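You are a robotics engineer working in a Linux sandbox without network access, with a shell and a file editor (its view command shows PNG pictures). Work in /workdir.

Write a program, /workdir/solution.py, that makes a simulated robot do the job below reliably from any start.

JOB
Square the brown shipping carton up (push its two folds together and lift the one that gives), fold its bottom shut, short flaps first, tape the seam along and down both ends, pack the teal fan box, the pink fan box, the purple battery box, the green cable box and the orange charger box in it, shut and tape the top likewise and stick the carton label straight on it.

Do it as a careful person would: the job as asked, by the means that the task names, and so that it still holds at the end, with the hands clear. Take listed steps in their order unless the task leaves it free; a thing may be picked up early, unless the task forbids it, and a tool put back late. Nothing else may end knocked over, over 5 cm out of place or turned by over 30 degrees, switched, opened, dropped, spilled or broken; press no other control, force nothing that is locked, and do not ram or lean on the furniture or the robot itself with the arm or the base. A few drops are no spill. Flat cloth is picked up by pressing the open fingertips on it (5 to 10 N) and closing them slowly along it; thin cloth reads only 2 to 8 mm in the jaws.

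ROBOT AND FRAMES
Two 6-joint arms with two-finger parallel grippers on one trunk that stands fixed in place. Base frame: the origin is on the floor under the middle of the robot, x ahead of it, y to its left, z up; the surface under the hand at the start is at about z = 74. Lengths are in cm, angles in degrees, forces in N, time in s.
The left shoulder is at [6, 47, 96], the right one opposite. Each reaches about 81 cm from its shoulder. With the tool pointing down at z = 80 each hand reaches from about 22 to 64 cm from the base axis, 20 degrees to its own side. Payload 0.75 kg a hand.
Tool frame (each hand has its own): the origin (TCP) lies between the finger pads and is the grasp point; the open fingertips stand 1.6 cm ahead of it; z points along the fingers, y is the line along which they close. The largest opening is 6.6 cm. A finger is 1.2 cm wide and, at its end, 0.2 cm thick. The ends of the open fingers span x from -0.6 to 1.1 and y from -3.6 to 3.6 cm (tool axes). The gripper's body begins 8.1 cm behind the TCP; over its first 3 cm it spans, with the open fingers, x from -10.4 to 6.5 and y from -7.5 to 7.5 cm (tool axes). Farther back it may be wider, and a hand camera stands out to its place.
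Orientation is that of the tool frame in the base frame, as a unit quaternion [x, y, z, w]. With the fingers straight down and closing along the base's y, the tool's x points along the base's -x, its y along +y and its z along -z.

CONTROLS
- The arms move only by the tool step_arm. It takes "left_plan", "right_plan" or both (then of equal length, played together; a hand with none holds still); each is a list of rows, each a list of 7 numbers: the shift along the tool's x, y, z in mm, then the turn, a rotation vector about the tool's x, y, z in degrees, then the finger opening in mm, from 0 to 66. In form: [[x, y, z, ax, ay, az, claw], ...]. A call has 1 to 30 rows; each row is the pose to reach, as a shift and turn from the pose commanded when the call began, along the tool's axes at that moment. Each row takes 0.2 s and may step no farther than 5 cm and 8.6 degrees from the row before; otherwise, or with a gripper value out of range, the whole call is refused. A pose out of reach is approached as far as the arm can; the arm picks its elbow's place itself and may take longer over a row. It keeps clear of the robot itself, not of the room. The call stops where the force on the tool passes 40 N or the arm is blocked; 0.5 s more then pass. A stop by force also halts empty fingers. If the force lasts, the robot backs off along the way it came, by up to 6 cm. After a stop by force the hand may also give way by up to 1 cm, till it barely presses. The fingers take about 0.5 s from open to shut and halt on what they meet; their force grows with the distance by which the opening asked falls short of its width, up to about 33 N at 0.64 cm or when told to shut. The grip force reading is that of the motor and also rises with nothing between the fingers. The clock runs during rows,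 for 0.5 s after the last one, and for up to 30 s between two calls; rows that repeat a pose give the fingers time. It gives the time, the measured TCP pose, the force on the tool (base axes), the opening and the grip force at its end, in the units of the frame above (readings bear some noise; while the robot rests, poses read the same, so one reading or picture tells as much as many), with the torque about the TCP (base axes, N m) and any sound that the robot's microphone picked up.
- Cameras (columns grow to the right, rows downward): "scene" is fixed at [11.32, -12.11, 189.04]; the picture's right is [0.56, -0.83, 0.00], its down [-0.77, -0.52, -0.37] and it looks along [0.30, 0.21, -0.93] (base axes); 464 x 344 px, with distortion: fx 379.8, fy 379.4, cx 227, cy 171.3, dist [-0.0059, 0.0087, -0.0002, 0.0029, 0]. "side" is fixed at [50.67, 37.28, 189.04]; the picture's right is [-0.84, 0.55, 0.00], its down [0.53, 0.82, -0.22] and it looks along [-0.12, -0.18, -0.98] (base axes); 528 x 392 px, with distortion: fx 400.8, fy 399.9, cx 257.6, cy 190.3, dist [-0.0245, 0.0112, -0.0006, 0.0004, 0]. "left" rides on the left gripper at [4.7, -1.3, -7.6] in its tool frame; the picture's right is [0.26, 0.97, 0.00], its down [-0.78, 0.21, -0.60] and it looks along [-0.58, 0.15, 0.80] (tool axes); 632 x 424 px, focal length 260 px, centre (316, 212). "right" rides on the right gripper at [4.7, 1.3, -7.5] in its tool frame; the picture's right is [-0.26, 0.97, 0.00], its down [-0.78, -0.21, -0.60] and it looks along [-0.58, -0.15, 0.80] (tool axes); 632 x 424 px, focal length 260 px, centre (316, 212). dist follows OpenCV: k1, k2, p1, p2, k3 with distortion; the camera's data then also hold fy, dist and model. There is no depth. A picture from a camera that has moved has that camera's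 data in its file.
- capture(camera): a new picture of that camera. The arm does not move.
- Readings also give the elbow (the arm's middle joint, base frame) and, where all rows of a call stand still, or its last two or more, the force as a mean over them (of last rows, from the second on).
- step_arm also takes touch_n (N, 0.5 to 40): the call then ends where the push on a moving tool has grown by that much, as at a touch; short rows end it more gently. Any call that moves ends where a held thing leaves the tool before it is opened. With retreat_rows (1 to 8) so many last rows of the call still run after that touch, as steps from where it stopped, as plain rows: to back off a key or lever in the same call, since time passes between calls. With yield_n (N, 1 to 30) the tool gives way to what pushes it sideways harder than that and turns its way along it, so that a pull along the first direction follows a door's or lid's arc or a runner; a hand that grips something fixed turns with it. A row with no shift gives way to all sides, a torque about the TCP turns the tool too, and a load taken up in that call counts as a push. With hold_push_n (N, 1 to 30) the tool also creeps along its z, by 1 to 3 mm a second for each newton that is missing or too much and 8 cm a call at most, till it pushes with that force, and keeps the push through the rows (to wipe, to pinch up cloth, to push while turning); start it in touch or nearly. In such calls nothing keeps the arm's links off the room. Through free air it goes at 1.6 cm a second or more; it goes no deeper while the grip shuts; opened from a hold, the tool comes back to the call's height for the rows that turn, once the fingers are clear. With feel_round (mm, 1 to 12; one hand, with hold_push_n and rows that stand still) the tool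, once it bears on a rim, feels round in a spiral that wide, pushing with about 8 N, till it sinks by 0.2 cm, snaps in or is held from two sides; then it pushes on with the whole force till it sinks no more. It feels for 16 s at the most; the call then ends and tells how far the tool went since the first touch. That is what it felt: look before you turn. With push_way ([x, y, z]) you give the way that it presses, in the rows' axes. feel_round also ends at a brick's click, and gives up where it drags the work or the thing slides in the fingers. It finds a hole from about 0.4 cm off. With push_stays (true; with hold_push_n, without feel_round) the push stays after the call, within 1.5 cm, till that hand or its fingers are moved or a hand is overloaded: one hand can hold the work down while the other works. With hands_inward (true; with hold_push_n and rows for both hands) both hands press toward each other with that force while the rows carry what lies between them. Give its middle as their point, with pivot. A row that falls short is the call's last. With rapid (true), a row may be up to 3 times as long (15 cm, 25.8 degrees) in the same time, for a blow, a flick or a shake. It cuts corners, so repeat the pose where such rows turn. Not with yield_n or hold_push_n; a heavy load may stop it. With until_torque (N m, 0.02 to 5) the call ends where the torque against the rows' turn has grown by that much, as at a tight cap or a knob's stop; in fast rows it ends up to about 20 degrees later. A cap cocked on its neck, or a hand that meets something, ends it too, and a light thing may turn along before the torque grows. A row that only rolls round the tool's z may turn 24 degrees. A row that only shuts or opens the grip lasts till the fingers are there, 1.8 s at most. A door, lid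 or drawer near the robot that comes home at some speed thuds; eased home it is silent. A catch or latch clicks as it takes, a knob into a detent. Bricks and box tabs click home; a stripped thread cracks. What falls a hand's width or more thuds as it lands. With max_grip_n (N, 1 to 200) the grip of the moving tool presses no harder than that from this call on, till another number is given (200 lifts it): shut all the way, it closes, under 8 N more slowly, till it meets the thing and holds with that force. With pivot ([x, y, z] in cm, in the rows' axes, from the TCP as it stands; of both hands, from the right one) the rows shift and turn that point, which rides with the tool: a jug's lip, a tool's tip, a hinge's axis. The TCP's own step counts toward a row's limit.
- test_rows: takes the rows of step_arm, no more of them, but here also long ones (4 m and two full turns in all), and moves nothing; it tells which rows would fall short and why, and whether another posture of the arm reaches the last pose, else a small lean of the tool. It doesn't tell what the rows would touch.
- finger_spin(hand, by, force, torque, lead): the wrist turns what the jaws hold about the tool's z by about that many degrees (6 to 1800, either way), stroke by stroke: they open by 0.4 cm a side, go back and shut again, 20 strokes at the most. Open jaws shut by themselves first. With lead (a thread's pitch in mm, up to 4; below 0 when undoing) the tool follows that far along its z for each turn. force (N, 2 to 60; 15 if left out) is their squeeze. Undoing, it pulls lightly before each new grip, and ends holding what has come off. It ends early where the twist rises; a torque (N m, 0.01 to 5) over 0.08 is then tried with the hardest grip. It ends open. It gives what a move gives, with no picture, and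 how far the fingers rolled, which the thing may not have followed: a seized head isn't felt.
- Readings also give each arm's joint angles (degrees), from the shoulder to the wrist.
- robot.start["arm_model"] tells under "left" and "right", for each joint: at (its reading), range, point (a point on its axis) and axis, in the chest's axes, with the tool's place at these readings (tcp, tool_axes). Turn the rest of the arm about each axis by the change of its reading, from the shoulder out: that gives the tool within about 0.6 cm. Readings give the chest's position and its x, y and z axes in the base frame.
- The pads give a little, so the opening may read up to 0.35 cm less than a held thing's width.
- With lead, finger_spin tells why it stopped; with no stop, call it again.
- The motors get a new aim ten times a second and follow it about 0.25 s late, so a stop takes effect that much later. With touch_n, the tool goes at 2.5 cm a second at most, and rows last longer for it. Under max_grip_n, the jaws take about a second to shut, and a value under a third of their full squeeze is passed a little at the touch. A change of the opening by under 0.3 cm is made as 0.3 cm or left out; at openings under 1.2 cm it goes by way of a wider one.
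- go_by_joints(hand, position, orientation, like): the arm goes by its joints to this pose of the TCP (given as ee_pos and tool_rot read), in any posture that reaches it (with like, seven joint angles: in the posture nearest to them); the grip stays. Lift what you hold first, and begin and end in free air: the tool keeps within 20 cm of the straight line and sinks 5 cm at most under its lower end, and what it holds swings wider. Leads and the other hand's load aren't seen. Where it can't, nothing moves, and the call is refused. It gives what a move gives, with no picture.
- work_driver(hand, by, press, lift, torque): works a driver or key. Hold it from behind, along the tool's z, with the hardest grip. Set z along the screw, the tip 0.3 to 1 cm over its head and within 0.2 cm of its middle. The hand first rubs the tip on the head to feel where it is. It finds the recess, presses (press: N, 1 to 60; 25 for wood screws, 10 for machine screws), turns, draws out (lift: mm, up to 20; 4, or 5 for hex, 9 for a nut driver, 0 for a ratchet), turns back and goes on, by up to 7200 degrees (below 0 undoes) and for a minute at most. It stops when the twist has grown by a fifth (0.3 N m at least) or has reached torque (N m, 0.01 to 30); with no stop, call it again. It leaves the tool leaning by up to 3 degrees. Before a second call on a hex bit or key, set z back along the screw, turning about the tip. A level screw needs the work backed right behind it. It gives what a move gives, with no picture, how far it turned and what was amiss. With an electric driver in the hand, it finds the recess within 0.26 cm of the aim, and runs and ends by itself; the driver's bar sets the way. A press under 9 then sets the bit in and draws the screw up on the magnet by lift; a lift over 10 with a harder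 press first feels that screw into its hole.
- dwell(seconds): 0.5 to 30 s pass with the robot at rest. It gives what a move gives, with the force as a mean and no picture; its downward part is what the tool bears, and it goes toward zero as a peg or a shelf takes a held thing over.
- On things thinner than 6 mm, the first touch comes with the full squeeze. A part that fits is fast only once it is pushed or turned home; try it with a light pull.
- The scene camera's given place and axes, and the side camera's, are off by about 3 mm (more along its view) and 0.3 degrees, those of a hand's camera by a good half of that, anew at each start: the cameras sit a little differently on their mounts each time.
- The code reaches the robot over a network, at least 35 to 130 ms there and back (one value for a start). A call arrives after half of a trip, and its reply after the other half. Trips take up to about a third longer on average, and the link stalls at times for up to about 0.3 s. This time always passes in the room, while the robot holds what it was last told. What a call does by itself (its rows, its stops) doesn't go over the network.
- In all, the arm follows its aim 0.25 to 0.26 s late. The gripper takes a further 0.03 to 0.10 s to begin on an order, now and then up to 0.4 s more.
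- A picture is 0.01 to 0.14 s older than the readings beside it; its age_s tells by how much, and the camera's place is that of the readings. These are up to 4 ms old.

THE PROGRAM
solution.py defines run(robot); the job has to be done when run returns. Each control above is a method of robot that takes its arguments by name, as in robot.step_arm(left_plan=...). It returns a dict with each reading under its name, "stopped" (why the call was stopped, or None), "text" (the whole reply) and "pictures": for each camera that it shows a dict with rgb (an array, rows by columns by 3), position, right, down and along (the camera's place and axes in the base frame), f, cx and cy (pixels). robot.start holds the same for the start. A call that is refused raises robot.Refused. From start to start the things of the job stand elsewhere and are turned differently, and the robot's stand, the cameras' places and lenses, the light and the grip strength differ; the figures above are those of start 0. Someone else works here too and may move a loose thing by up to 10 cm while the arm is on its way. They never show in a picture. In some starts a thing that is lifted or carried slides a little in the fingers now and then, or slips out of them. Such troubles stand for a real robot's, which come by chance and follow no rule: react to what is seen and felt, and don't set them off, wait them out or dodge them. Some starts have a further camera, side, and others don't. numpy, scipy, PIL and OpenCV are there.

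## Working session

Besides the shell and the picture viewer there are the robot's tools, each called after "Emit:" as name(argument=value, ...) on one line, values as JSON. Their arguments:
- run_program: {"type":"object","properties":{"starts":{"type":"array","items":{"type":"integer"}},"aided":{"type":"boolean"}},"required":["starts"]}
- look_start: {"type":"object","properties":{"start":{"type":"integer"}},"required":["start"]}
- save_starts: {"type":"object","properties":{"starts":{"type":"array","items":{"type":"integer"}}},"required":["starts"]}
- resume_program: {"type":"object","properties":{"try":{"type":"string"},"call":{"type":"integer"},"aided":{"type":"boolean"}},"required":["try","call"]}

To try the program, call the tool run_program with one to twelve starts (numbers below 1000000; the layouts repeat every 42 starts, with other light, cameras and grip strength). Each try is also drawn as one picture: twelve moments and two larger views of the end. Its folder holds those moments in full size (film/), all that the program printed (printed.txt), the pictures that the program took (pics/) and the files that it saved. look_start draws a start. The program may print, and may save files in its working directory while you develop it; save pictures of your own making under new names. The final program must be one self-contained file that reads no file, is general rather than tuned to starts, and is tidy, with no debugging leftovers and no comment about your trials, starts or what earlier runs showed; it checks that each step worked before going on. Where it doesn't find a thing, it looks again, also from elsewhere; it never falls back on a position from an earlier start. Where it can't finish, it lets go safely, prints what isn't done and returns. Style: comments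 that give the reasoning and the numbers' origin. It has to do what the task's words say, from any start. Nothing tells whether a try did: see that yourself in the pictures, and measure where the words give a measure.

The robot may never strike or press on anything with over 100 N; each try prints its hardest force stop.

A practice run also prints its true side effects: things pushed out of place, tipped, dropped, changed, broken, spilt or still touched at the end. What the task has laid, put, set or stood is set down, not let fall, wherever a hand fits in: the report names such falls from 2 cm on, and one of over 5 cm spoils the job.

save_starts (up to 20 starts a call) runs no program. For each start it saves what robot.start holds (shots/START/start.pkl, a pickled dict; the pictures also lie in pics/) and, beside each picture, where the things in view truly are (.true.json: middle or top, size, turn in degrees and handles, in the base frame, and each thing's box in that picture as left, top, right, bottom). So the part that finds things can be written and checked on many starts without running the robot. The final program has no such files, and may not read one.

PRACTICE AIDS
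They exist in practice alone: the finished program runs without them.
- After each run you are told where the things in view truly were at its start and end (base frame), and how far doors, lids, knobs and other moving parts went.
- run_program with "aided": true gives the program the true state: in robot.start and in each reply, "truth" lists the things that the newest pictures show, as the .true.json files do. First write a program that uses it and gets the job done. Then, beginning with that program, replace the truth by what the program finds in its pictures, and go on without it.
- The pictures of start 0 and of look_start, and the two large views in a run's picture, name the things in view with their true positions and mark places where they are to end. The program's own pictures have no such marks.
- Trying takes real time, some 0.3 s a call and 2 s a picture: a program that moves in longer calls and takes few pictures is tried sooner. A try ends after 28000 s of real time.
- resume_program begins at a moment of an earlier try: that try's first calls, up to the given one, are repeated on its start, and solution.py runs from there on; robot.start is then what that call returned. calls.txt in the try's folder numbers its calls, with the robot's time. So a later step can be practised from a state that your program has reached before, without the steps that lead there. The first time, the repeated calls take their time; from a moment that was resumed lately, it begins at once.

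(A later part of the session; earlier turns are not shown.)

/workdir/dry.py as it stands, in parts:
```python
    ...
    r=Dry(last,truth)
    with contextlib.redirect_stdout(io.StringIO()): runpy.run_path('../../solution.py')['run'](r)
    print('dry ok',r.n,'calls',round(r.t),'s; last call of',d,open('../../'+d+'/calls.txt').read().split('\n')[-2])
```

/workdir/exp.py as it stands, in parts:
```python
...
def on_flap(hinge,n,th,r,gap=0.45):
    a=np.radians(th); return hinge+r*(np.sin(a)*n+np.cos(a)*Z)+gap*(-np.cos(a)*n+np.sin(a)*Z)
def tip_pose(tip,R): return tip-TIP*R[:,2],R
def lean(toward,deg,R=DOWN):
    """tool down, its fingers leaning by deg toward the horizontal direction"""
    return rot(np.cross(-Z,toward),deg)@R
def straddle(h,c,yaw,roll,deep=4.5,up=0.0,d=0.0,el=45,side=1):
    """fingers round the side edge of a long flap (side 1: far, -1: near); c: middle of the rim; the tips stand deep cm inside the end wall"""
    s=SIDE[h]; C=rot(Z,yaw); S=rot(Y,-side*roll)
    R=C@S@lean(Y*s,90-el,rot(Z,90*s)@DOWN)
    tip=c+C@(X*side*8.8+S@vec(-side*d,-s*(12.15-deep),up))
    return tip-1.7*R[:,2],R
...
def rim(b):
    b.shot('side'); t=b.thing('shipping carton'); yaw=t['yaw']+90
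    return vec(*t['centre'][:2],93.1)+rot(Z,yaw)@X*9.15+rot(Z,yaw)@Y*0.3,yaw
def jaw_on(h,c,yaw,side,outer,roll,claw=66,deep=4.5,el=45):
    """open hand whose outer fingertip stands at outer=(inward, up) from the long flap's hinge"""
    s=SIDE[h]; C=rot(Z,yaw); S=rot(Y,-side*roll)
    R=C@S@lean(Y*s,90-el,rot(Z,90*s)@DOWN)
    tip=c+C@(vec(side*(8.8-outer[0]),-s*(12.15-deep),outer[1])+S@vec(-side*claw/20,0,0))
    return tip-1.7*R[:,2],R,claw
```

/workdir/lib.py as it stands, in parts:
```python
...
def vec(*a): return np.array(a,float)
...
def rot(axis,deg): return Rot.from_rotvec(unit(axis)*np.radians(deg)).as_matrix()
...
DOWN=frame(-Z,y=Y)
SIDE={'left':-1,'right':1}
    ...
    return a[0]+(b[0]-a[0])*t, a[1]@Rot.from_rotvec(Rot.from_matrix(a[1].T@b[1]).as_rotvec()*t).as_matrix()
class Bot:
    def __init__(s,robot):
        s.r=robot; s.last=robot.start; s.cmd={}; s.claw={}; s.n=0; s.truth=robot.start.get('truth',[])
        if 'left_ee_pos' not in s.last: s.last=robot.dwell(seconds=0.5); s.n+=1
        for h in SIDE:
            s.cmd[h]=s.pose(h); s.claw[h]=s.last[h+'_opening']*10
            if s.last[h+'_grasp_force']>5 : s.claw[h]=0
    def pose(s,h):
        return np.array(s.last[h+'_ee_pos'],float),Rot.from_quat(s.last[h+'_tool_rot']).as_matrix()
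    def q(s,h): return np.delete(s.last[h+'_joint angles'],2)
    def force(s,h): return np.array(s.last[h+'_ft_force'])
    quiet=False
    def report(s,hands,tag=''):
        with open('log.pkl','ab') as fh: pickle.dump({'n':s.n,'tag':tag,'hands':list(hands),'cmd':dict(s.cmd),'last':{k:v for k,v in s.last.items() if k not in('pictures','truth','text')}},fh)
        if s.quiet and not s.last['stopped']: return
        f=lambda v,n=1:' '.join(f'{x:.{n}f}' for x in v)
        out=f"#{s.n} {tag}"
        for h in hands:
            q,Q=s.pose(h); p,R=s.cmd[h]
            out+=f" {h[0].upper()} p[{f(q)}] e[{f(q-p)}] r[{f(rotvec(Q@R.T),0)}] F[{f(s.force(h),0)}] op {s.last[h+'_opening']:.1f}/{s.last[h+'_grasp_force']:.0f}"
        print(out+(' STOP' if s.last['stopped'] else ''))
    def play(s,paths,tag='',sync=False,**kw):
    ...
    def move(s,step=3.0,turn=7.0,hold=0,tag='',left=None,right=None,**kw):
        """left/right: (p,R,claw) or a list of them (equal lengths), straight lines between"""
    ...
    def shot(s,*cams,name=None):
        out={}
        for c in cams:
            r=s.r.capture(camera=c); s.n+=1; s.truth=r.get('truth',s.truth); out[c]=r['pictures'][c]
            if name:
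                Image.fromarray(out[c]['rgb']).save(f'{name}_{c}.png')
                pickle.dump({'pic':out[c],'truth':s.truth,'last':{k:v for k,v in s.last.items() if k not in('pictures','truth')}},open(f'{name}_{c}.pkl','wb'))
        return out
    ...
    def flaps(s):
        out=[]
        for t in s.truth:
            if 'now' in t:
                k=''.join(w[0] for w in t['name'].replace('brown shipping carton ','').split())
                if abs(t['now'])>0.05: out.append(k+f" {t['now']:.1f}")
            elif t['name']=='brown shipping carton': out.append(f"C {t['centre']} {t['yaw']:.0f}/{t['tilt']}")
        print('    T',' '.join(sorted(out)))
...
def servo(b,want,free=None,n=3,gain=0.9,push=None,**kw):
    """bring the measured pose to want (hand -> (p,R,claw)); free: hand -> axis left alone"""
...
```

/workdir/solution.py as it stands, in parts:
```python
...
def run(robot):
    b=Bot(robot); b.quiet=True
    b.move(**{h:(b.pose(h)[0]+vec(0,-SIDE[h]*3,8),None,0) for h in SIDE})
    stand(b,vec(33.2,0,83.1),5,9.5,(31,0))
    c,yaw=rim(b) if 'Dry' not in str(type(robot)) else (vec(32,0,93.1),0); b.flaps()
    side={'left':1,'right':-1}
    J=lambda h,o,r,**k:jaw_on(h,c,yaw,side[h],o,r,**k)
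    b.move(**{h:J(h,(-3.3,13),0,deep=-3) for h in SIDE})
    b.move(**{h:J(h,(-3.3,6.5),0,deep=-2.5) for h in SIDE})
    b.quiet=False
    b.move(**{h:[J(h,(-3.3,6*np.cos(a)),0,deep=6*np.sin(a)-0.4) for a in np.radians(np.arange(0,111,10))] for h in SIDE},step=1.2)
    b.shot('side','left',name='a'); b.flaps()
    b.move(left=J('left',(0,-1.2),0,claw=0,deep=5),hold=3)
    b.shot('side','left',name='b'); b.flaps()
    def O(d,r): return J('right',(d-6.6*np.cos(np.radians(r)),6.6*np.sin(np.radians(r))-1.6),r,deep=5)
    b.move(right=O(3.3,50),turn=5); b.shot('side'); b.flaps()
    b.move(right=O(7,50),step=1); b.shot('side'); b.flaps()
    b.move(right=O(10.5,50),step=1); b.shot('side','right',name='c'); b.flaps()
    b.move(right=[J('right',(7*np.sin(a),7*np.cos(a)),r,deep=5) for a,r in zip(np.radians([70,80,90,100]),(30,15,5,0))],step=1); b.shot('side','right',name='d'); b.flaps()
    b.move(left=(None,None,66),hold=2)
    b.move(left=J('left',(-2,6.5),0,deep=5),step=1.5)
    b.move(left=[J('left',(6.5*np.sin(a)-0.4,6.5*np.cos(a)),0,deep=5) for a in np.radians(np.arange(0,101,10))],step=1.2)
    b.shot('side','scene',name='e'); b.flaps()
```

Emit:
resume_program(try="018_start13", call=73, aided=true)

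```text
start 13: the program ran to its end; ended at 138 s after 34 calls; force stops 0; side effects: set carton is still touched; set carton left is still touched; set carton left bottom is still touched; picture: runs/029_start13/film.png
truly, at the start (base frame, cm): brown shipping carton middle [31.7, 21.4, 74.2], turned -85.0 degrees; teal fan box middle [54.3, 35.9, 77.3], turned 176.0 degrees; brown shipping carton inside top [27.3, 21.0, 83.3], turned -85.0 degrees; pink fan box middle [52.5, 50.7, 77.3], turned -108.0 degrees; purple battery box middle [24.6, 47.3, 75.2], turned 79.0 degrees; green cable box middle [35.6, 38.8, 75.2], turned -166.0 degrees; orange charger box middle [32.9, 48.0, 75.7], turned -128.0 degrees; carton label middle [59.6, -34.6, 81.5], turned -96.0 degrees; brown shipping carton back wall middle [33.1, 3.4, 75.2], turned to 178.0 degrees (shut 90.0, open 0.0); brown shipping carton back bottom flap middle [23.5, 2.7, 75.2], turned to 0.0 degrees (shut 90.0, open 0.0); brown shipping carton right wall middle [33.4, -0.1, 74.5], turned to 2.0 degrees (shut 90.0, open 0.0); brown shipping carton right bottom flap middle [24.2, -0.8, 74.5], turned to -0.0 degrees (shut 90.0, open 0.0); brown shipping carton back top flap middle [42.7, 4.2, 75.2], turned to 0.0 degrees (shut 90.0, open 0.0); brown shipping carton right top flap middle [42.6, 0.7, 74.5], turned to -0.0 degrees (shut 90.0, open 0.0); brown shipping carton front bottom flap middle [22.1, 20.6, 74.2], turned to 0.0 degrees (shut 90.0, open 0.0); brown shipping carton left wall middle [31.4, 24.9, 74.9], turned to 2.0 degrees (shut 90.0, open 0.0)
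truly, at the end (base frame, cm): brown shipping carton middle [28.5, -1.9, 86.8], turned -21.0 degrees; teal fan box middle [54.7, 35.8, 77.3], turned 177.0 degrees; brown shipping carton inside top [31.0, 4.8, 94.1], turned -21.0 degrees; pink fan box middle [52.5, 50.7, 77.3], turned -108.0 degrees; purple battery box middle [24.6, 47.3, 75.2], turned 79.0 degrees; green cable box middle [35.6, 38.8, 75.2], turned -166.0 degrees; orange charger box middle [32.9, 48.0, 75.7], turned -128.0 degrees; carton label middle [59.6, -34.6, 81.5], turned -96.0 degrees; brown shipping carton front bottom flap middle [27.2, -4.9, 95.8], turned to -0.8 degrees (shut 90.0, open 0.0); brown shipping carton back bottom flap middle [43.8, 1.2, 100.1], turned to 1.3 degrees (shut 90.0, open 0.0); brown shipping carton back wall middle [45.1, 4.3, 91.1], turned to 137.8 degrees (shut 90.0, open 0.0); brown shipping carton left bottom flap middle [23.9, 2.9, 97.6], turned to 1.4 degrees (shut 90.0, open 0.0); brown shipping carton left wall middle [25.1, 5.9, 88.9], turned to 42.2 degrees (shut 90.0, open 0.0); brown shipping carton right bottom flap middle [47.3, -6.3, 97.7], turned to 0.5 degrees (shut 90.0, open 0.0); brown shipping carton right wall middle [48.6, -3.4, 89.0], turned to 42.2 degrees (shut 90.0, open 0.0); brown shipping carton back top flap middle [46.4, 7.3, 82.1], turned to 0.5 degrees (shut 90.0, open 0.0)
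truly, parts that move: brown shipping carton back wall turns from 90 (shut) to 0 (open) degrees: 178 at the start, 87.2 to 178 on the way, 137.8 at the end; brown shipping carton back bottom flap turns from 90 (shut) to 0 (open) degrees: 0 at the start, -0.6 to 1.3 on the way, 1.3 at the end; brown shipping carton right wall turns from 90 (shut) to 0 (open) degrees: 2 at the start, 2 to 92.8 on the way, 42.2 at the end; brown shipping carton right bottom flap turns from 90 (shut) to 0 (open) degrees: -0 at the start, -1.2 to 1.8 on the way, 0.5 at the end; brown shipping carton back top flap turns from 90 (shut) to 0 (open) degrees: 0 at the start, 0 to 0.5 on the way, 0.5 at the end; brown shipping carton right top flap turns from 90 (shut) to 0 (open) degrees: -0 at the start, -0 to -0 on the way, -0 at the end; brown shipping carton front bottom flap turns from 90 (shut) to 0 (open) degrees: 0 at the start, -1 to 0.1 on the way, -0.8 at the end; brown shipping carton left wall turns from 90 (shut) to 0 (open) degrees: 2 at the start, 2 to 92.8 on the way, 42.2 at the end
    T C [22.0, -1.7, 88.1] -91/90 bbf -0.3 bw 88.5 fbf 0.1 lbf -1.2 lw 91.5 rbf 1.3 rw 91.5
#14  L p[40.4 6.5 93.0] e[0.3 0.1 0.8] r[-0 -1 -0] F[2 0 2] op 6.6/0 R p[22.3 -9.4 93.4] e[0.1 0.1 1.2] r[1 -1 1] F[0 -3 7] op 6.6/0
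    T C [25.8, 5.2, 88.1] -90/90 bbf -0.6 bw 138.7 fbf -1.0 lbf 2.1 lw 41.3 rbf 1.4 rw 41.3
#17  L p[40.2 6.7 92.8] e[0.1 0.0 -0.4] r[0 0 -0] F[4 -2 -1] op 0.0/24
    T C [25.8, 5.1, 88.1] -91/90 bbf -0.6 bw 135.8 fbf -1.0 lbf 1.7 lw 44.2 rbf 1.4 rw 44.2
#20  R p[24.2 -10.1 95.1] e[-0.1 -0.3 0.3] r[0 -1 0] F[-4 -2 1] op 6.6/0
    T C [26.0, 4.1, 88.1] -83/90 bbf -0.6 bw 132.6 fbf -1.0 lbf 2.5 lw 47.4 rbf 1.6 rw 47.4
#22  R p[27.9 -10.0 95.2] e[-0.1 -0.2 0.4] r[0 -0 -0] F[-4 -4 0] op 6.6/0
    T C [27.0, 3.0, 88.1] -73/90 bbf -0.6 bw 134.8 fbf -1.0 lbf 1.8 lw 45.2 rbf 1.6 rw 45.2
#24  R p[31.3 -10.1 95.2] e[-0.2 -0.2 0.4] r[-0 -0 -0] F[-4 -2 -1] op 6.6/1
    T C [28.3, 1.9, 88.1] -62/90 bbf -0.6 bw 138.7 fbf -1.0 lbf 1.5 lw 41.3 rbf 1.6 rw 41.3
#27  R p[32.6 -10.2 92.8] e[0.2 -0.2 -0.3] r[-0 0 -0] F[3 4 -1] op 6.6/0
    T C [29.4, 0.4, 88.1] -52/90 bbf -0.5 bw 140.3 fbf -1.0 lbf 1.4 lw 39.7 rbf 1.3 rw 39.7
#30  L p[40.2 6.8 92.8] e[0.2 0.2 -0.3] r[0 0 0] F[3 -2 1] op 6.6/0
#31  L p[39.1 7.1 99.6] e[0.3 0.5 -1.2] r[1 1 0] F[1 -0 -4] op 6.6/0
#32  L p[35.2 8.1 96.7] e[4.4 1.3 3.5] r[-4 -2 7] F[15 2 20] op 6.4/0
    T C [28.5, -1.9, 86.8] -21/70 bbf 1.3 btf 0.5 bw 137.8 fbf -0.8 lbf 1.4 lw 42.2 rbf 0.5 rw 42.2
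```

```bash
cd /workdir; cat >> exp.py <<'EOF'
def prefold(b,c,yaw,to=115):
    C=rot(Z,yaw); n={h:C@Y*SIDE[h] for h in SIDE}; H={h:c-n[h]*12.15-Z*0.4 for h in SIDE}
    R=lambda h,a:lean(n[h],40-max(0,a-70)*0.6,C@rot(Z,90*SIDE[h])@DOWN)
    b.move(**{h:(*tip_pose(H[h]-n[h]*3+Z*13,R(h,0)),0) for h in SIDE})
    b.move(**{h:[tip_pose(H[h]-n[h]*3+Z*7,R(h,0))]+[tip_pose(on_flap(H[h],n[h],a,6.5),R(h,a)) for a in np.linspace(0,to,12)] for h in SIDE},step=1.5)
    b.move(**{h:tip_pose(H[h]+n[h]*4+Z*8,R(h,0)) for h in SIDE})
EOF
python3 - <<'EOF'
s=open('solution.py').read()
a=s.index("    b.move(**{h:(b.pose"); e=s.index("    c,yaw=rim")
s=s[:a]+s[e:]
a=s.index("    b.move(**{h:J(h,(-3.3,13)"); e=s.index("    b.shot('side','left',name='a')")
s=s[:a]+"""    prefold(b,c,yaw)
    c,yaw=rim(b) if 'Dry' not in str(type(robot)) else (vec(32,0,93.1),0); b.flaps()
    b.move(**{h:[J(h,(3,9),0,deep=-3,claw=0),J(h,(-3.3,8),0,deep=-3),J(h,(-3.3,5),0,deep=5)] for h in SIDE})
    b.quiet=False
    b.move(**{h:J(h,(-3.3,-1.6),0,deep=5) for h in SIDE},step=1.2)
"""+s[e:]
open('solution.py','w').write(s)
EOF
python3 dry.py 029 10
```

```text
dry ok 25 calls 27 s; last call of runs/029_start13 107 138.4 s capture
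```

Emit:
resume_program(try="029_start13", call=84, aided=true)

```text
start 13: the program ran to its end; ended at 143 s after 27 calls; force stops 0; side effects: set carton left bottom is still touched; set carton back bottom is still touched; set carton right bottom is still touched; set carton front bottom is still touched; picture: runs/030_start13/film.png
truly, at the start (base frame, cm): brown shipping carton middle [31.7, 21.4, 74.2], turned -85.0 degrees; teal fan box middle [54.3, 35.9, 77.3], turned 176.0 degrees; brown shipping carton inside top [27.3, 21.0, 83.3], turned -85.0 degrees; pink fan box middle [52.5, 50.7, 77.3], turned -108.0 degrees; purple battery box middle [24.6, 47.3, 75.2], turned 79.0 degrees; green cable box middle [35.6, 38.8, 75.2], turned -166.0 degrees; orange charger box middle [32.9, 48.0, 75.7], turned -128.0 degrees; carton label middle [59.6, -34.6, 81.5], turned -96.0 degrees; brown shipping carton back wall middle [33.1, 3.4, 75.2], turned to 178.0 degrees (shut 90.0, open 0.0); brown shipping carton back bottom flap middle [23.5, 2.7, 75.2], turned to 0.0 degrees (shut 90.0, open 0.0); brown shipping carton right wall middle [33.4, -0.1, 74.5], turned to 2.0 degrees (shut 90.0, open 0.0); brown shipping carton right bottom flap middle [24.2, -0.8, 74.5], turned to -0.0 degrees (shut 90.0, open 0.0); brown shipping carton back top flap middle [42.7, 4.2, 75.2], turned to 0.0 degrees (shut 90.0, open 0.0); brown shipping carton right top flap middle [42.6, 0.7, 74.5], turned to -0.0 degrees (shut 90.0, open 0.0); brown shipping carton front bottom flap middle [22.1, 20.6, 74.2], turned to 0.0 degrees (shut 90.0, open 0.0); brown shipping carton left wall middle [31.4, 24.9, 74.9], turned to 2.0 degrees (shut 90.0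, open 0.0)
truly, at the end (base frame, cm): brown shipping carton middle [27.9, -2.9, 87.1], turned -64.0 degrees; teal fan box middle [54.7, 35.8, 77.3], turned 177.0 degrees; brown shipping carton inside top [34.4, 0.1, 94.4], turned -64.0 degrees; pink fan box middle [52.5, 50.7, 77.3], turned -108.0 degrees; purple battery box middle [24.6, 47.3, 75.2], turned 79.0 degrees; green cable box middle [35.6, 38.8, 75.2], turned -166.0 degrees; orange charger box middle [32.9, 48.0, 75.7], turned -128.0 degrees; carton label middle [59.6, -34.6, 81.5], turned -96.0 degrees; brown shipping carton right bottom flap middle [38.0, -7.3, 94.4], turned to 90.1 degrees (shut 90.0, open 0.0); brown shipping carton front bottom flap middle [26.1, -4.0, 96.4], turned to 14.2 degrees (shut 90.0, open 0.0); brown shipping carton back bottom flap middle [42.4, 3.6, 102.6], turned to -22.5 degrees (shut 90.0, open 0.0); brown shipping carton back wall middle [43.6, 4.4, 93.2], turned to 90.5 degrees (shut 90.0, open 0.0); brown shipping carton right wall middle [41.3, -10.7, 89.9], turned to 89.5 degrees (shut 90.0, open 0.0); brown shipping carton left bottom flap middle [30.6, 7.2, 95.3], turned to 82.5 degrees (shut 90.0, open 0.0); brown shipping carton left wall middle [30.2, 12.2, 90.4], turned to 89.5 degrees (shut 90.0, open 0.0); brown shipping carton back top flap middle [46.3, 5.9, 84.1], turned to 1.3 degrees (shut 90.0, open 0.0)
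truly, parts that move: brown shipping carton back wall turns from 90 (shut) to 0 (open) degrees: 178 at the start, 87.2 to 178 on the way, 90.5 at the end; brown shipping carton back bottom flap turns from 90 (shut) to 0 (open) degrees: 0 at the start, -22.6 to 0.7 on the way, -22.5 at the end; brown shipping carton right wall turns from 90 (shut) to 0 (open) degrees: 2 at the start, 2 to 92.8 on the way, 89.5 at the end; brown shipping carton right bottom flap turns from 90 (shut) to 0 (open) degrees: -0 at the start, -1.2 to 107.8 on the way, 90.1 at the end; brown shipping carton back top flap turns from 90 (shut) to 0 (open) degrees: 0 at the start, 0 to 9.9 on the way, 1.3 at the end; brown shipping carton right top flap turns from 90 (shut) to 0 (open) degrees: -0 at the start, -0 to -0 on the way, -0 at the end; brown shipping carton front bottom flap turns from 90 (shut) to 0 (open) degrees: 0 at the start, 0 to 22.1 on the way, 14.2 at the end; brown shipping carton left wall turns from 90 (shut) to 0 (open) degrees: 2 at the start, 2 to 92.8 on the way, 89.5 at the end
    T C [22.0, -1.7, 88.1] -91/90 bbf -0.3 bw 88.5 fbf 0.1 lbf -1.2 lw 91.5 rbf 1.3 rw 91.5
    T C [21.7, -1.8, 88.1] -90/90 bbf -0.3 bw 91.3 fbf 0.1 lbf 51.0 lw 88.7 rbf 54.0 rw 88.7
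#7  L p[39.8 6.5 94.6] e[0.2 -0.3 1.9] r[-2 -1 1] F[1 -2 5] op 6.6/0 R p[22.2 -9.5 93.9] e[0.2 0.3 1.2] r[2 -2 1] F[1 -1 6] op 6.6/0
    T C [21.8, -1.8, 88.1] -90/90 bbf -0.3 bw 91.5 fbf 0.1 ftf 1.1 lbf 86.7 lw 88.5 rbf 95.9 rw 88.5
#10  L p[39.7 6.6 94.5] e[0.0 -0.3 1.4] r[-1 -1 -0] F[-0 0 3] op 0.3/33
    T C [21.9, -1.8, 88.1] -90/90 bbf -0.3 bw 91.7 ftf 1.2 lbf 82.7 lw 88.3 rbf 96.4 rw 88.3
#13  R p[24.0 -9.9 95.9] e[-0.1 -0.1 1.1] r[2 -3 1] F[-5 -6 10] op 6.6/0
    T C [22.5, -2.4, 88.1] -88/90 bbf -0.3 btf 2.1 bw 90.6 fbf 15.1 lbf 83.1 lw 89.4 rbf 89.1 rw 89.4
#15  R p[26.8 -9.5 96.0] e[-1.1 0.4 1.2] r[2 -2 2] F[-11 -7 9] op 6.6/0
    T C [24.5, -2.4, 88.1] -84/90 bbf -0.2 btf 8.5 bw 90.6 fbf 15.9 lbf 83.2 lw 89.4 rbf 88.5 rw 89.4
#17  R p[30.3 -9.6 96.0] e[-1.0 0.2 1.2] r[2 -1 2] F[-11 -8 7] op 6.5/0
    T C [26.3, -3.8, 88.1] -78/90 bbf 0.3 btf 9.9 bw 90.1 fbf 21.1 lbf 83.6 lw 89.9 rbf 88.7 rw 89.9
#20  R p[31.3 -8.8 96.1] e[-0.9 1.1 3.0] r[4 -0 1] F[-8 -10 30] op 6.6/1
    T C [26.9, -3.5, 88.1] -77/90 bbf 0.7 btf 9.3 bw 90.6 fbf 13.9 lbf 82.8 lw 89.4 rbf 78.2 rw 89.4
#23  L p[44.2 10.2 94.6] e[4.5 3.3 1.5] r[-1 -3 6] F[11 5 1] op 6.4/0
#24  L p[42.7 10.8 98.8] e[4.3 4.0 -2.1] r[2 -1 5] F[10 8 -12] op 6.5/0
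#25  L p[40.8 11.9 99.4] e[10.5 5.1 6.2] r[2 -2 8] F[-3 2 -4] op 6.6/0 STOP
    {'stopped in row 6 (left hand)': 'the arm was blocked (hand on something outside); the commanded pose is now the measured on'}
    T C [27.9, -2.9, 87.1] -64/71 bbf -22.5 btf 1.3 bw 90.5 fbf 14.2 lbf 82.5 lw 89.5 rbf 90.1 rw 89.5
```

```bash
cd /workdir; cat > solution.py <<'EOF'
import sys
sys.path.insert(0,'/workdir')
from exp import *
def run(robot):
    b=Bot(robot)
    c,yaw=rim(b) if 'Dry' not in str(type(robot)) else (vec(32,0,93.1),0); b.flaps()
    side={'left':1,'right':-1}
    J=lambda h,o,r,**k:jaw_on(h,c,yaw,side[h],o,r,**k)
    b.move(**{h:J(h,(-3.3,-3.2),0,deep=5) for h in SIDE},step=1.2); b.shot('side'); b.flaps()
    b.move(left=J('left',(0,-3.2),0,claw=0,deep=5),hold=3)
    b.shot('side','left',name='b'); b.flaps()
    def O(d,r): return J('right',(d-6.6*np.cos(np.radians(r)),6.6*np.sin(np.radians(r))-2.4),r,deep=5)
    b.move(right=O(3.3,50),turn=5); b.shot('side'); b.flaps()
    b.move(right=O(7,50),step=1); b.shot('side'); b.flaps()
    b.move(right=O(10,55),step=1); b.shot('side','right',name='c'); b.flaps()
    b.move(right=[J('right',(6.5*np.sin(a),6.5*np.cos(a)),r,deep=5) for a,r in zip(np.radians([70,80,90,100]),(30,15,5,0))],step=1); b.shot('side','right',name='d'); b.flaps()
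    b.move(left=J('left',(-3.3,0),0,deep=5),hold=2)
    b.move(left=J('left',(-2,7.5),0,deep=5),step=1.5); b.shot('side'); b.flaps()
    b.move(left=[J('left',(6.5*np.sin(a)-0.4,6.5*np.cos(a)),0,deep=5) for a in np.radians(np.arange(0,101,10))],step=1.2)
    b.shot('side','scene',name='e'); b.flaps()
EOF
python3 dry.py 030 7
```

```text
dry ok 21 calls 16 s; last call of runs/030_start13 111 142.7 s capture
```

Emit:
resume_program(try="030_start13", call=91, aided=true)

```text
start 13: the program ran to its end; ended at 145 s after 22 calls; force stops 0; side effects: set carton is still touched; set carton back is still touched; set carton left bottom is still touched; set carton right bottom is still touched; set carton front bottom is still touched; picture: runs/031_start13/film.png
truly, at the start (base frame, cm): brown shipping carton middle [31.7, 21.4, 74.2], turned -85.0 degrees; teal fan box middle [54.3, 35.9, 77.3], turned 176.0 degrees; brown shipping carton inside top [27.3, 21.0, 83.3], turned -85.0 degrees; pink fan box middle [52.5, 50.7, 77.3], turned -108.0 degrees; purple battery box middle [24.6, 47.3, 75.2], turned 79.0 degrees; green cable box middle [35.6, 38.8, 75.2], turned -166.0 degrees; orange charger box middle [32.9, 48.0, 75.7], turned -128.0 degrees; carton label middle [59.6, -34.6, 81.5], turned -96.0 degrees; brown shipping carton back wall middle [33.1, 3.4, 75.2], turned to 178.0 degrees (shut 90.0, open 0.0); brown shipping carton back bottom flap middle [23.5, 2.7, 75.2], turned to 0.0 degrees (shut 90.0, open 0.0); brown shipping carton right wall middle [33.4, -0.1, 74.5], turned to 2.0 degrees (shut 90.0, open 0.0); brown shipping carton right bottom flap middle [24.2, -0.8, 74.5], turned to -0.0 degrees (shut 90.0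, open 0.0); brown shipping carton back top flap middle [42.7, 4.2, 75.2], turned to 0.0 degrees (shut 90.0, open 0.0); brown shipping carton right top flap middle [42.6, 0.7, 74.5], turned to -0.0 degrees (shut 90.0, open 0.0); brown shipping carton front bottom flap middle [22.1, 20.6, 74.2], turned to 0.0 degrees (shut 90.0, open 0.0); brown shipping carton left wall middle [31.4, 24.9, 74.9], turned to 2.0 degrees (shut 90.0, open 0.0)
truly, at the end (base frame, cm): brown shipping carton middle [20.4, -3.1, 87.7], turned -76.0 degrees; teal fan box middle [54.7, 35.8, 77.3], turned 177.0 degrees; brown shipping carton inside top [29.2, -1.0, 92.4], turned -76.0 degrees; pink fan box middle [52.5, 50.7, 77.3], turned -108.0 degrees; purple battery box middle [24.6, 47.3, 75.2], turned 79.0 degrees; green cable box middle [35.6, 38.8, 75.2], turned -166.0 degrees; orange charger box middle [32.9, 48.0, 75.7], turned -128.0 degrees; carton label middle [59.6, -34.6, 81.5], turned -96.0 degrees; brown shipping carton right bottom flap middle [31.3, -9.1, 92.1], turned to 96.6 degrees (shut 90.0, open 0.0); brown shipping carton left bottom flap middle [27.2, 6.7, 91.8], turned to 100.0 degrees (shut 90.0, open 0.0); brown shipping carton right wall middle [32.4, -13.6, 87.9], turned to 87.9 degrees (shut 90.0, open 0.0); brown shipping carton left wall middle [26.4, 11.1, 87.9], turned to 87.9 degrees (shut 90.0, open 0.0); brown shipping carton back bottom flap middle [38.0, 0.5, 97.8], turned to 1.5 degrees (shut 90.0, open 0.0); brown shipping carton back wall middle [38.3, 0.6, 88.1], turned to 92.1 degrees (shut 90.0, open 0.0); brown shipping carton front bottom flap middle [24.7, -2.1, 92.9], turned to 90.5 degrees (shut 90.0, open 0.0); brown shipping carton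 right top flap middle [32.5, -13.4, 78.7], turned to 2.1 degrees (shut 90.0, open 0.0)
truly, parts that move: brown shipping carton back wall turns from 90 (shut) to 0 (open) degrees: 178 at the start, 88.5 to 178 on the way, 92.1 at the end; brown shipping carton back bottom flap turns from 90 (shut) to 0 (open) degrees: 0 at the start, -0.9 to 1.5 on the way, 1.5 at the end; brown shipping carton right wall turns from 90 (shut) to 0 (open) degrees: 2 at the start, 2 to 91.5 on the way, 87.9 at the end; brown shipping carton right bottom flap turns from 90 (shut) to 0 (open) degrees: -0 at the start, -0 to 119.3 on the way, 96.6 at the end; brown shipping carton back top flap turns from 90 (shut) to 0 (open) degrees: 0 at the start, 0 to 17.2 on the way, 1.8 at the end; brown shipping carton right top flap turns from 90 (shut) to 0 (open) degrees: -0 at the start, -0.2 to 2.1 on the way, 2.1 at the end; brown shipping carton front bottom flap turns from 90 (shut) to 0 (open) degrees: 0 at the start, -1.3 to 91 on the way, 90.5 at the end; brown shipping carton left wall turns from 90 (shut) to 0 (open) degrees: 2 at the start, 2 to 91.5 on the way, 87.9 at the end
    T C [21.8, -1.8, 88.1] -90/90 bbf -0.3 bw 91.5 fbf 0.1 ftf 1.1 lbf 86.4 lw 88.5 rbf 95.9 rw 88.5
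#2  L p[39.9 6.5 91.4] e[0.1 -0.3 0.3] r[-0 0 0] F[2 -1 10] op 6.6/0 R p[22.2 -9.8 91.6] e[0.1 0.0 0.5] r[1 -1 0] F[-0 -2 10] op 6.5/0
    T C [21.9, -1.8, 88.1] -90/90 bbf -0.3 bw 91.5 fbf -0.8 ftf 0.5 lbf 123.9 lw 88.5 rbf 119.3 rw 88.5
#4  L p[40.1 6.6 91.5] e[0.3 -0.3 0.4] r[-1 -0 1] F[0 -3 10] op 0.4/33
    T C [22.0, -1.8, 88.1] -92/90 bbf -0.3 bw 88.5 fbf -1.3 ftf 1.2 lbf 123.8 lw 91.5 rbf 119.3 rw 91.5
#7  R p[24.1 -9.8 95.8] e[-0.1 0.1 1.8] r[3 -2 1] F[-8 -10 28] op 6.3/0
    T C [22.7, -1.6, 88.1] -90/90 bbf -0.3 btf 2.2 bw 89.6 fbf 18.1 lbf 123.7 lw 90.4 rbf 88.8 rw 90.4
#9  R p[26.5 -9.1 95.8] e[-1.5 0.7 1.8] r[2 -0 1] F[-12 -6 27] op 6.3/0
    T C [24.2, -1.1, 88.1] -87/90 bbf -0.3 btf 12.0 bw 92.2 fbf 19.6 lbf 123.6 lw 87.8 rbf 88.2 rw 87.8
#11  R p[28.8 -8.8 96.1] e[-2.5 1.0 2.0] r[1 2 2] F[-21 -11 30] op 6.2/0
    T C [25.3, -1.3, 88.1] -83/91 bbf -0.3 btf 17.2 bw 92.2 fbf 23.9 lbf 123.6 lw 87.8 rbf 88.2 rw 87.8
#14  R p[32.3 -9.7 94.1] e[0.4 0.2 0.9] r[2 2 -3] F[3 2 14] op 6.6/0
    T C [25.2, -1.5, 88.1] -83/91 bbf -0.3 btf 16.3 bw 92.2 fbf 91.0 lbf 123.6 lw 87.8 rbf 97.7 rw 87.8
#17  L p[40.4 7.9 92.0] e[0.6 1.0 -2.3] r[2 1 0] F[2 3 -4] op 6.6/0
#18  L p[38.5 7.3 99.6] e[0.0 0.4 -2.2] r[2 1 -0] F[0 -0 -4] op 6.6/0
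    T C [21.6, -2.4, 87.9] -80/89 bbf 1.4 bw 92.2 fbf 90.4 lbf 98.1 lw 87.8 rbf 97.5 rtf -0.2 rw 87.8
#20  L p[32.9 8.0 93.6] e[2.4 1.2 0.4] r[-0 -2 3] F[8 -0 8] op 6.6/0
    T C [20.4, -3.1, 87.7] -76/89 bbf 1.5 bw 92.1 fbf 90.5 lbf 100.0 lw 87.9 rbf 96.6 rtf 2.1 rw 87.9
```

```bash
cd /workdir; python3 - <<'EOF'
s=open('lib.py').read()
s=s.replace("""            if s.last[h+'_grasp_force']>5 : s.claw[h]=0
""","""            if s.last[h+'_grasp_force']>5 : s.claw[h]=0
        if s.last['clock']>0.6: s.restore()
    def restore(s):
        import glob
        best=None
        for f in sorted(glob.glob('/workdir/runs/*/log.pkl'))[::-1][:40]:
            for l in read_log(f):
                d=sum(np.abs(np.subtract(l['last'][h+'_ee_pos'],s.last[h+'_ee_pos'])).sum() for h in SIDE)+abs(l['last']['clock']-s.last['clock'])*0.1
                if best is None or d<best[0]: best=(d,l)
            if best and best[0]<0.05: break
        if best and best[0]<0.8:
            l=best[1]; s.claw=dict(l.get('claw',s.claw))
            if not l['last']['stopped']: s.cmd=dict(l['cmd'])
        else: print('NOT RESTORED',best and best[0])
""")
s=s.replace("'cmd':dict(s.cmd),","'cmd':dict(s.cmd),'claw':dict(s.claw),")
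s=s.replace("class Bot:","""def read_log(f):
    L=[]
    with open(f,'rb') as fh:
        try:
            while True: L.append(pickle.load(fh))
        except EOFError: pass
    return L
class Bot:""")
open('lib.py','w').write(s)
EOF
cat >> exp.py <<'EOF'
def is_dry(b): return 'Dry' in str(type(b.r))
def shut_long(b,c,yaw,peek=lambda n:None):
    C=rot(Z,yaw); near=c-C@X*8.8; far=c+C@X*8.8
    S=lambda roll,claw,**k:(*straddle('right',c,yaw,roll,side=-1,el=55,**{'deep':4.0,**k}),claw)
    RL=lean(-C@Y,35,C@rot(Z,-90)@DOWN)
    L=lambda up:(*tip_pose(c+C@vec(3,12.15-5,up),RL),0)
    b.move(left=[L(8),L(5)],right=[S(0,0,deep=-3,up=9,d=6),S(0,60,deep=-3,up=7),S(0,60,up=4)])
    want={'left':L(-1.3),'right':S(0,60,up=-1.2)}
    b.move(**want,step=1.2); servo(b,want,n=2); peek('a')
    off=b.cmd['right'][0]-want['right'][0]
    O=lambda g:(g[0]+off,*g[1:])
    b.move(right=(None,None,0),hold=3); peek('b')
    b.move(right=[O(S(r,0,up=-1.2+r/50)) for r in range(5,56,5)]); peek('c')
    RN=lambda a:lean(C@X,40,C@DOWN)
    N=lambda a:tip_pose(on_flap(near+C@Y*5,C@X,a,6),RN(a))
    b.move(left=[L(9),N(10),N(50)]); peek('d')
    b.move(right=(None,None,20),hold=1)
    p,R=b.cmd['right']; b.move(right=(p-R[:,2]*13,R),step=1.5); peek('e')
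    b.move(left=[N(a) for a in (65,80,95,112)],step=1); peek('f')
    RF=lean(C@Y,40,C@rot(Z,90)@DOWN)
    F=lambda a:(*tip_pose(on_flap(far-C@Y*6,-C@X,a,6.5),RF),0)
    b.move(right=[(F(-20)[0]+vec(-4,-10,8),RF,0),(F(-20)[0]+vec(0,-10,2),RF),F(-20)])
    b.move(right=[F(a) for a in range(-10,111,10)],step=1.2); peek('g')
    b.move(left=[N(a) for a in (70,40,10)],right=[F(a) for a in (70,40,10)]); peek('h')
EOF
cat > solution.py <<'EOF'
import sys
sys.path.insert(0,'/workdir')
from exp import *
def run(robot):
    b=Bot(robot)
    c,yaw=rim(b) if not is_dry(b) else (vec(32,0,93.1),0); b.flaps()
    shut_long(b,c,yaw,lambda n:(b.shot('side',name=n),b.flaps()))
EOF
python3 dry.py 030 4
```

```text
dry ok 21 calls 27 s; last call of runs/030_start13 111 142.7 s capture
```

Emit:
resume_program(try="030_start13", call=88, aided=true)

```text
start 13: the program ran to its end; ended at 155 s after 22 calls; force stops 1, the hardest at 42 N; side effects: none; picture: runs/032_start13/film.png
truly, at the start (base frame, cm): brown shipping carton middle [31.7, 21.4, 74.2], turned -85.0 degrees; teal fan box middle [54.3, 35.9, 77.3], turned 176.0 degrees; brown shipping carton inside top [27.3, 21.0, 83.3], turned -85.0 degrees; pink fan box middle [52.5, 50.7, 77.3], turned -108.0 degrees; purple battery box middle [24.6, 47.3, 75.2], turned 79.0 degrees; green cable box middle [35.6, 38.8, 75.2], turned -166.0 degrees; orange charger box middle [32.9, 48.0, 75.7], turned -128.0 degrees; carton label middle [59.6, -34.6, 81.5], turned -96.0 degrees; brown shipping carton back wall middle [33.1, 3.4, 75.2], turned to 178.0 degrees (shut 90.0, open 0.0); brown shipping carton back bottom flap middle [23.5, 2.7, 75.2], turned to 0.0 degrees (shut 90.0, open 0.0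); brown shipping carton right wall middle [33.4, -0.1, 74.5], turned to 2.0 degrees (shut 90.0, open 0.0); brown shipping carton right bottom flap middle [24.2, -0.8, 74.5], turned to -0.0 degrees (shut 90.0, open 0.0); brown shipping carton back top flap middle [42.7, 4.2, 75.2], turned to 0.0 degrees (shut 90.0, open 0.0); brown shipping carton right top flap middle [42.6, 0.7, 74.5], turned to -0.0 degrees (shut 90.0, open 0.0); brown shipping carton front bottom flap middle [22.1, 20.6, 74.2], turned to 0.0 degrees (shut 90.0, open 0.0); brown shipping carton left wall middle [31.4, 24.9, 74.9], turned to 2.0 degrees (shut 90.0, open 0.0)
truly, at the end (base frame, cm): brown shipping carton middle [26.6, -15.7, 88.1], turned -58.0 degrees; teal fan box middle [54.7, 35.8, 77.3], turned 177.0 degrees; brown shipping carton inside top [34.3, -10.8, 92.6], turned -58.0 degrees; pink fan box middle [52.5, 50.7, 77.3], turned -108.0 degrees; purple battery box middle [24.6, 47.3, 75.2], turned 79.0 degrees; green cable box middle [35.6, 38.8, 75.2], turned -166.0 degrees; orange charger box middle [32.9, 48.0, 75.7], turned -128.0 degrees; carton label middle [59.6, -34.6, 81.5], turned -96.0 degrees; brown shipping carton back bottom flap middle [42.5, -6.4, 97.8], turned to -1.0 degrees (shut 90.0, open 0.0); brown shipping carton right bottom flap middle [39.0, -17.9, 93.8], turned to 77.0 degrees (shut 90.0, open 0.0); brown shipping carton left bottom flap middle [30.0, -4.2, 93.0], turned to 88.3 degrees (shut 90.0, open 0.0); brown shipping carton front bottom flap middle [27.8, -14.9, 97.5], turned to 19.0 degrees (shut 90.0, open 0.0); brown shipping carton left wall middle [27.7, -0.3, 88.1], turned to 87.9 degrees (shut 90.0, open 0.0); brown shipping carton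 back wall middle [42.4, -6.4, 88.1], turned to 92.1 degrees (shut 90.0, open 0.0); brown shipping carton right wall middle [41.3, -21.7, 88.1], turned to 87.9 degrees (shut 90.0, open 0.0); brown shipping carton left top flap middle [27.7, -0.2, 78.9], turned to -1.0 degrees (shut 90.0, open 0.0)
truly, parts that move: brown shipping carton back wall turns from 90 (shut) to 0 (open) degrees: 178 at the start, 88.5 to 178 on the way, 92.1 at the end; brown shipping carton back bottom flap turns from 90 (shut) to 0 (open) degrees: 0 at the start, -2.1 to 0.2 on the way, -1 at the end; brown shipping carton right wall turns from 90 (shut) to 0 (open) degrees: 2 at the start, 2 to 91.5 on the way, 87.9 at the end; brown shipping carton right bottom flap turns from 90 (shut) to 0 (open) degrees: -0 at the start, -0 to 107.8 on the way, 77 at the end; brown shipping carton back top flap turns from 90 (shut) to 0 (open) degrees: 0 at the start, 0 to 0 on the way, 0 at the end; brown shipping carton right top flap turns from 90 (shut) to 0 (open) degrees: -0 at the start, -0 to -0 on the way, -0 at the end; brown shipping carton front bottom flap turns from 90 (shut) to 0 (open) degrees: 0 at the start, 0 to 46.4 on the way, 19 at the end; brown shipping carton left wall turns from 90 (shut) to 0 (open) degrees: 2 at the start, 2 to 91.5 on the way, 87.9 at the end
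.0/23 R p[21.8 -11.2 98.9] e[-0.2 -0.6 0.4] r[1 -1 0] F[-1 -4 -1] op 6.0/0
#3  L p[34.0 6.4 95.1] e[0.2 -0.3 1.8] r[-2 -2 0] F[0 -2 4] op 0.0/23 R p[22.5 -10.2 95.5] e[0.4 0.4 2.2] r[3 -2 -0] F[-1 -8 18] op 6.0/0
#4  L p[34.0 6.6 93.4] e[0.3 -0.4 1.8] r[-2 -2 0] F[-0 -0 5] op 0.0/23 R p[22.6 -10.2 95.4] e[0.9 0.8 4.1] r[6 -4 -1] F[-4 -10 34] op 6.0/0
#5  L p[33.9 6.5 93.4] e[0.4 -0.5 1.9] r[-2 -2 0] F[-1 -0 2] op 0.0/23 R p[22.7 -10.1 95.5] e[1.5 1.3 6.0] r[9 -5 -2] F[0 -1 1] op 6.0/0 STOP
    {'stopped in row 3 (right hand)': 'the force on the tool passed its limit at 42 N (the readings are from after the stop); the'}
    T C [22.0, -1.7, 88.1] -90/90 bbf -0.3 bw 91.8 fbf 1.4 lbf 103.2 lw 88.2 rbf 80.3 rw 88.2
#7  R p[22.5 -10.1 95.4] e[-0.2 0.1 -0.0] r[0 -1 2] F[2 2 2] op 0.2/32
    T C [22.6, -1.6, 88.1] -89/90 bbf 0.2 bw 92.1 fbf 0.7 lbf 102.2 lw 87.9 rbf 68.9 rw 87.9
#9  R p[24.8 -10.7 97.2] e[1.0 -0.6 1.2] r[4 -6 2] F[-4 -12 19] op 1.6/32
    T C [22.5, -2.3, 90.9] -85/99 bbf -2.1 bw 92.4 fbf 28.0 lbf 102.8 lw 87.6 rbf 80.2 rw 87.5
#11  L p[29.0 7.0 101.3] e[3.8 3.5 2.6] r[1 -3 7] F[5 -7 0] op 0.0/23 STOP
    {'stopped in row 19 (left hand)': 'the arm was blocked; the commanded pose is now the measured one'}
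    T C [20.5, -2.7, 90.9] -69/81 bbf -1.3 bw 92.1 fbf 46.3 lbf 90.2 ltf -1.0 lw 87.9 rbf 85.3 rw 87.9
#13  R p[24.1 -11.4 95.1] e[0.0 0.0 -0.0] r[-1 1 -1] F[-1 0 1] op 2.1/3
#14  R p[31.9 -17.9 101.2] e[-0.9 0.7 -0.5] r[-2 1 -1] F[-0 -0 0] op 2.0/0 STOP
    {'stopped in row 9 (right hand)': 'the held thing left the tool; the commanded pose is now the measured one'}
    T C [25.2, -14.1, 88.1] -56/90 bbf -1.0 bw 92.1 fbf 19.0 lbf 88.2 ltf -1.0 lw 87.9 rbf 77.2 rw 87.9
#16  L p[26.6 2.7 95.0] e[-0.1 -0.8 2.4] r[-4 -1 1] F[-2 4 19] op 0.0/23
    T C [25.5, -14.3, 88.1] -56/90 bbf -1.0 bw 92.2 fbf 20.0 lbf 88.3 ltf -1.0 lw 87.8 rbf 77.3 rw 87.8
#18  R p[37.1 -18.5 106.4] e[-5.2 -9.9 6.0] r[-1 12 2] F[0 -0 0] op 0.0/26 STOP
    {'stopped in row 7 (right hand)': 'the held thing left the tool; the commanded pose is now the measured one'}
#19  R p[34.8 -8.3 97.0] e[1.5 0.3 4.3] r[4 0 -5] F[1 -7 34] op 0.0/26
    T C [26.9, -15.4, 88.1] -58/90 bbf -1.0 bw 92.3 fbf 21.1 lbf 88.4 ltf -1.0 lw 87.7 rbf 77.5 rw 87.7
#21  L p[21.7 3.5 99.5] e[0.2 0.0 -0.9] r[2 -0 -0] F[0 -1 -3] op 0.0/23 R p[38.8 -8.5 101.0] e[-0.2 0.1 -0.0] r[-0 -0 0] F[-4 -4 -1] op 0.0/26
    T C [26.6, -15.7, 88.1] -58/90 bbf -1.0 bw 92.1 fbf 19.0 lbf 88.3 ltf -1.0 lw 87.9 rbf 77.0 rw 87.9
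```

```bash
cd /workdir; python3 - <<'EOF'
s=open('exp.py').read()
s=s[:s.index("def shut_long")]
s=s.replace("X*side*8.8+S@vec(-side*d,-s*(12.15-deep),up)","X*side*9.1+S@vec(-side*d,-s*(12.5-deep),up)")
s+='''def shut_long(b,c,yaw,peek=lambda n:None):
    C=rot(Z,yaw); near=c-C@X*9.0; far=c+C@X*9.0
    S=lambda roll,claw,**k:(*straddle('right',c,yaw,roll,side=-1,el=45,**{'deep':5.0,**k}),claw)
    RL=lean(-C@Y,45,C@rot(Z,-90)@DOWN)
    L=lambda up:(*tip_pose(c+C@vec(2,12.5-5,up),RL),0)
    b.move(left=[L(8),L(5)],right=[S(0,0,deep=-3,up=9,d=6),S(0,60,deep=-3,up=7),S(0,60,up=4)])
    want={'left':L(-1.3),'right':S(0,60,up=-1.2)}
    b.move(left=L(-3),right=S(0,60,up=-2.6),step=1.2); peek('a')
    b.move(right=(None,None,0),hold=3); peek('b')
    b.move(right=[S(r,0,up=-2.6+r/25,d=r/55*0.5) for r in range(5,56,5)]); peek('c')
    N=lambda a:tip_pose(on_flap(near+C@Y*5,C@X,a,6),RL)
    b.move(left=[L(8),N(30),N(55)]); peek('d')
    b.move(right=S(55,60,up=0,d=-2.8),step=0.8,hold=1); peek('d')
    p,R=b.cmd['right']; b.move(right=(p-R[:,2]*13,R),step=1.5); peek('e')
    b.move(left=[N(a) for a in (65,80,95)]+[(N(90)[0]-Z*3,RL)],step=1); peek('f')
    RF=lean(C@Y,45,C@rot(Z,90)@DOWN)
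    F=lambda a:(*tip_pose(on_flap(far-C@Y*6,-C@X,a,7),RF),0)
    b.move(right=[(F(-20)[0]+vec(-4,-10,8),RF,0),(F(-20)[0]+vec(0,-10,2),RF),F(-20)])
    b.move(right=[F(a) for a in range(-10,111,10)],step=1.2); peek('g')
    b.move(left=[N(a) for a in (70,40,10)],right=[F(a) for a in (70,40,10)]); peek('h')
'''
open('exp.py','w').write(s)
EOF
python3 dry.py 030 4
```

```text
dry ok 20 calls 28 s; last call of runs/030_start13 111 142.7 s capture
```

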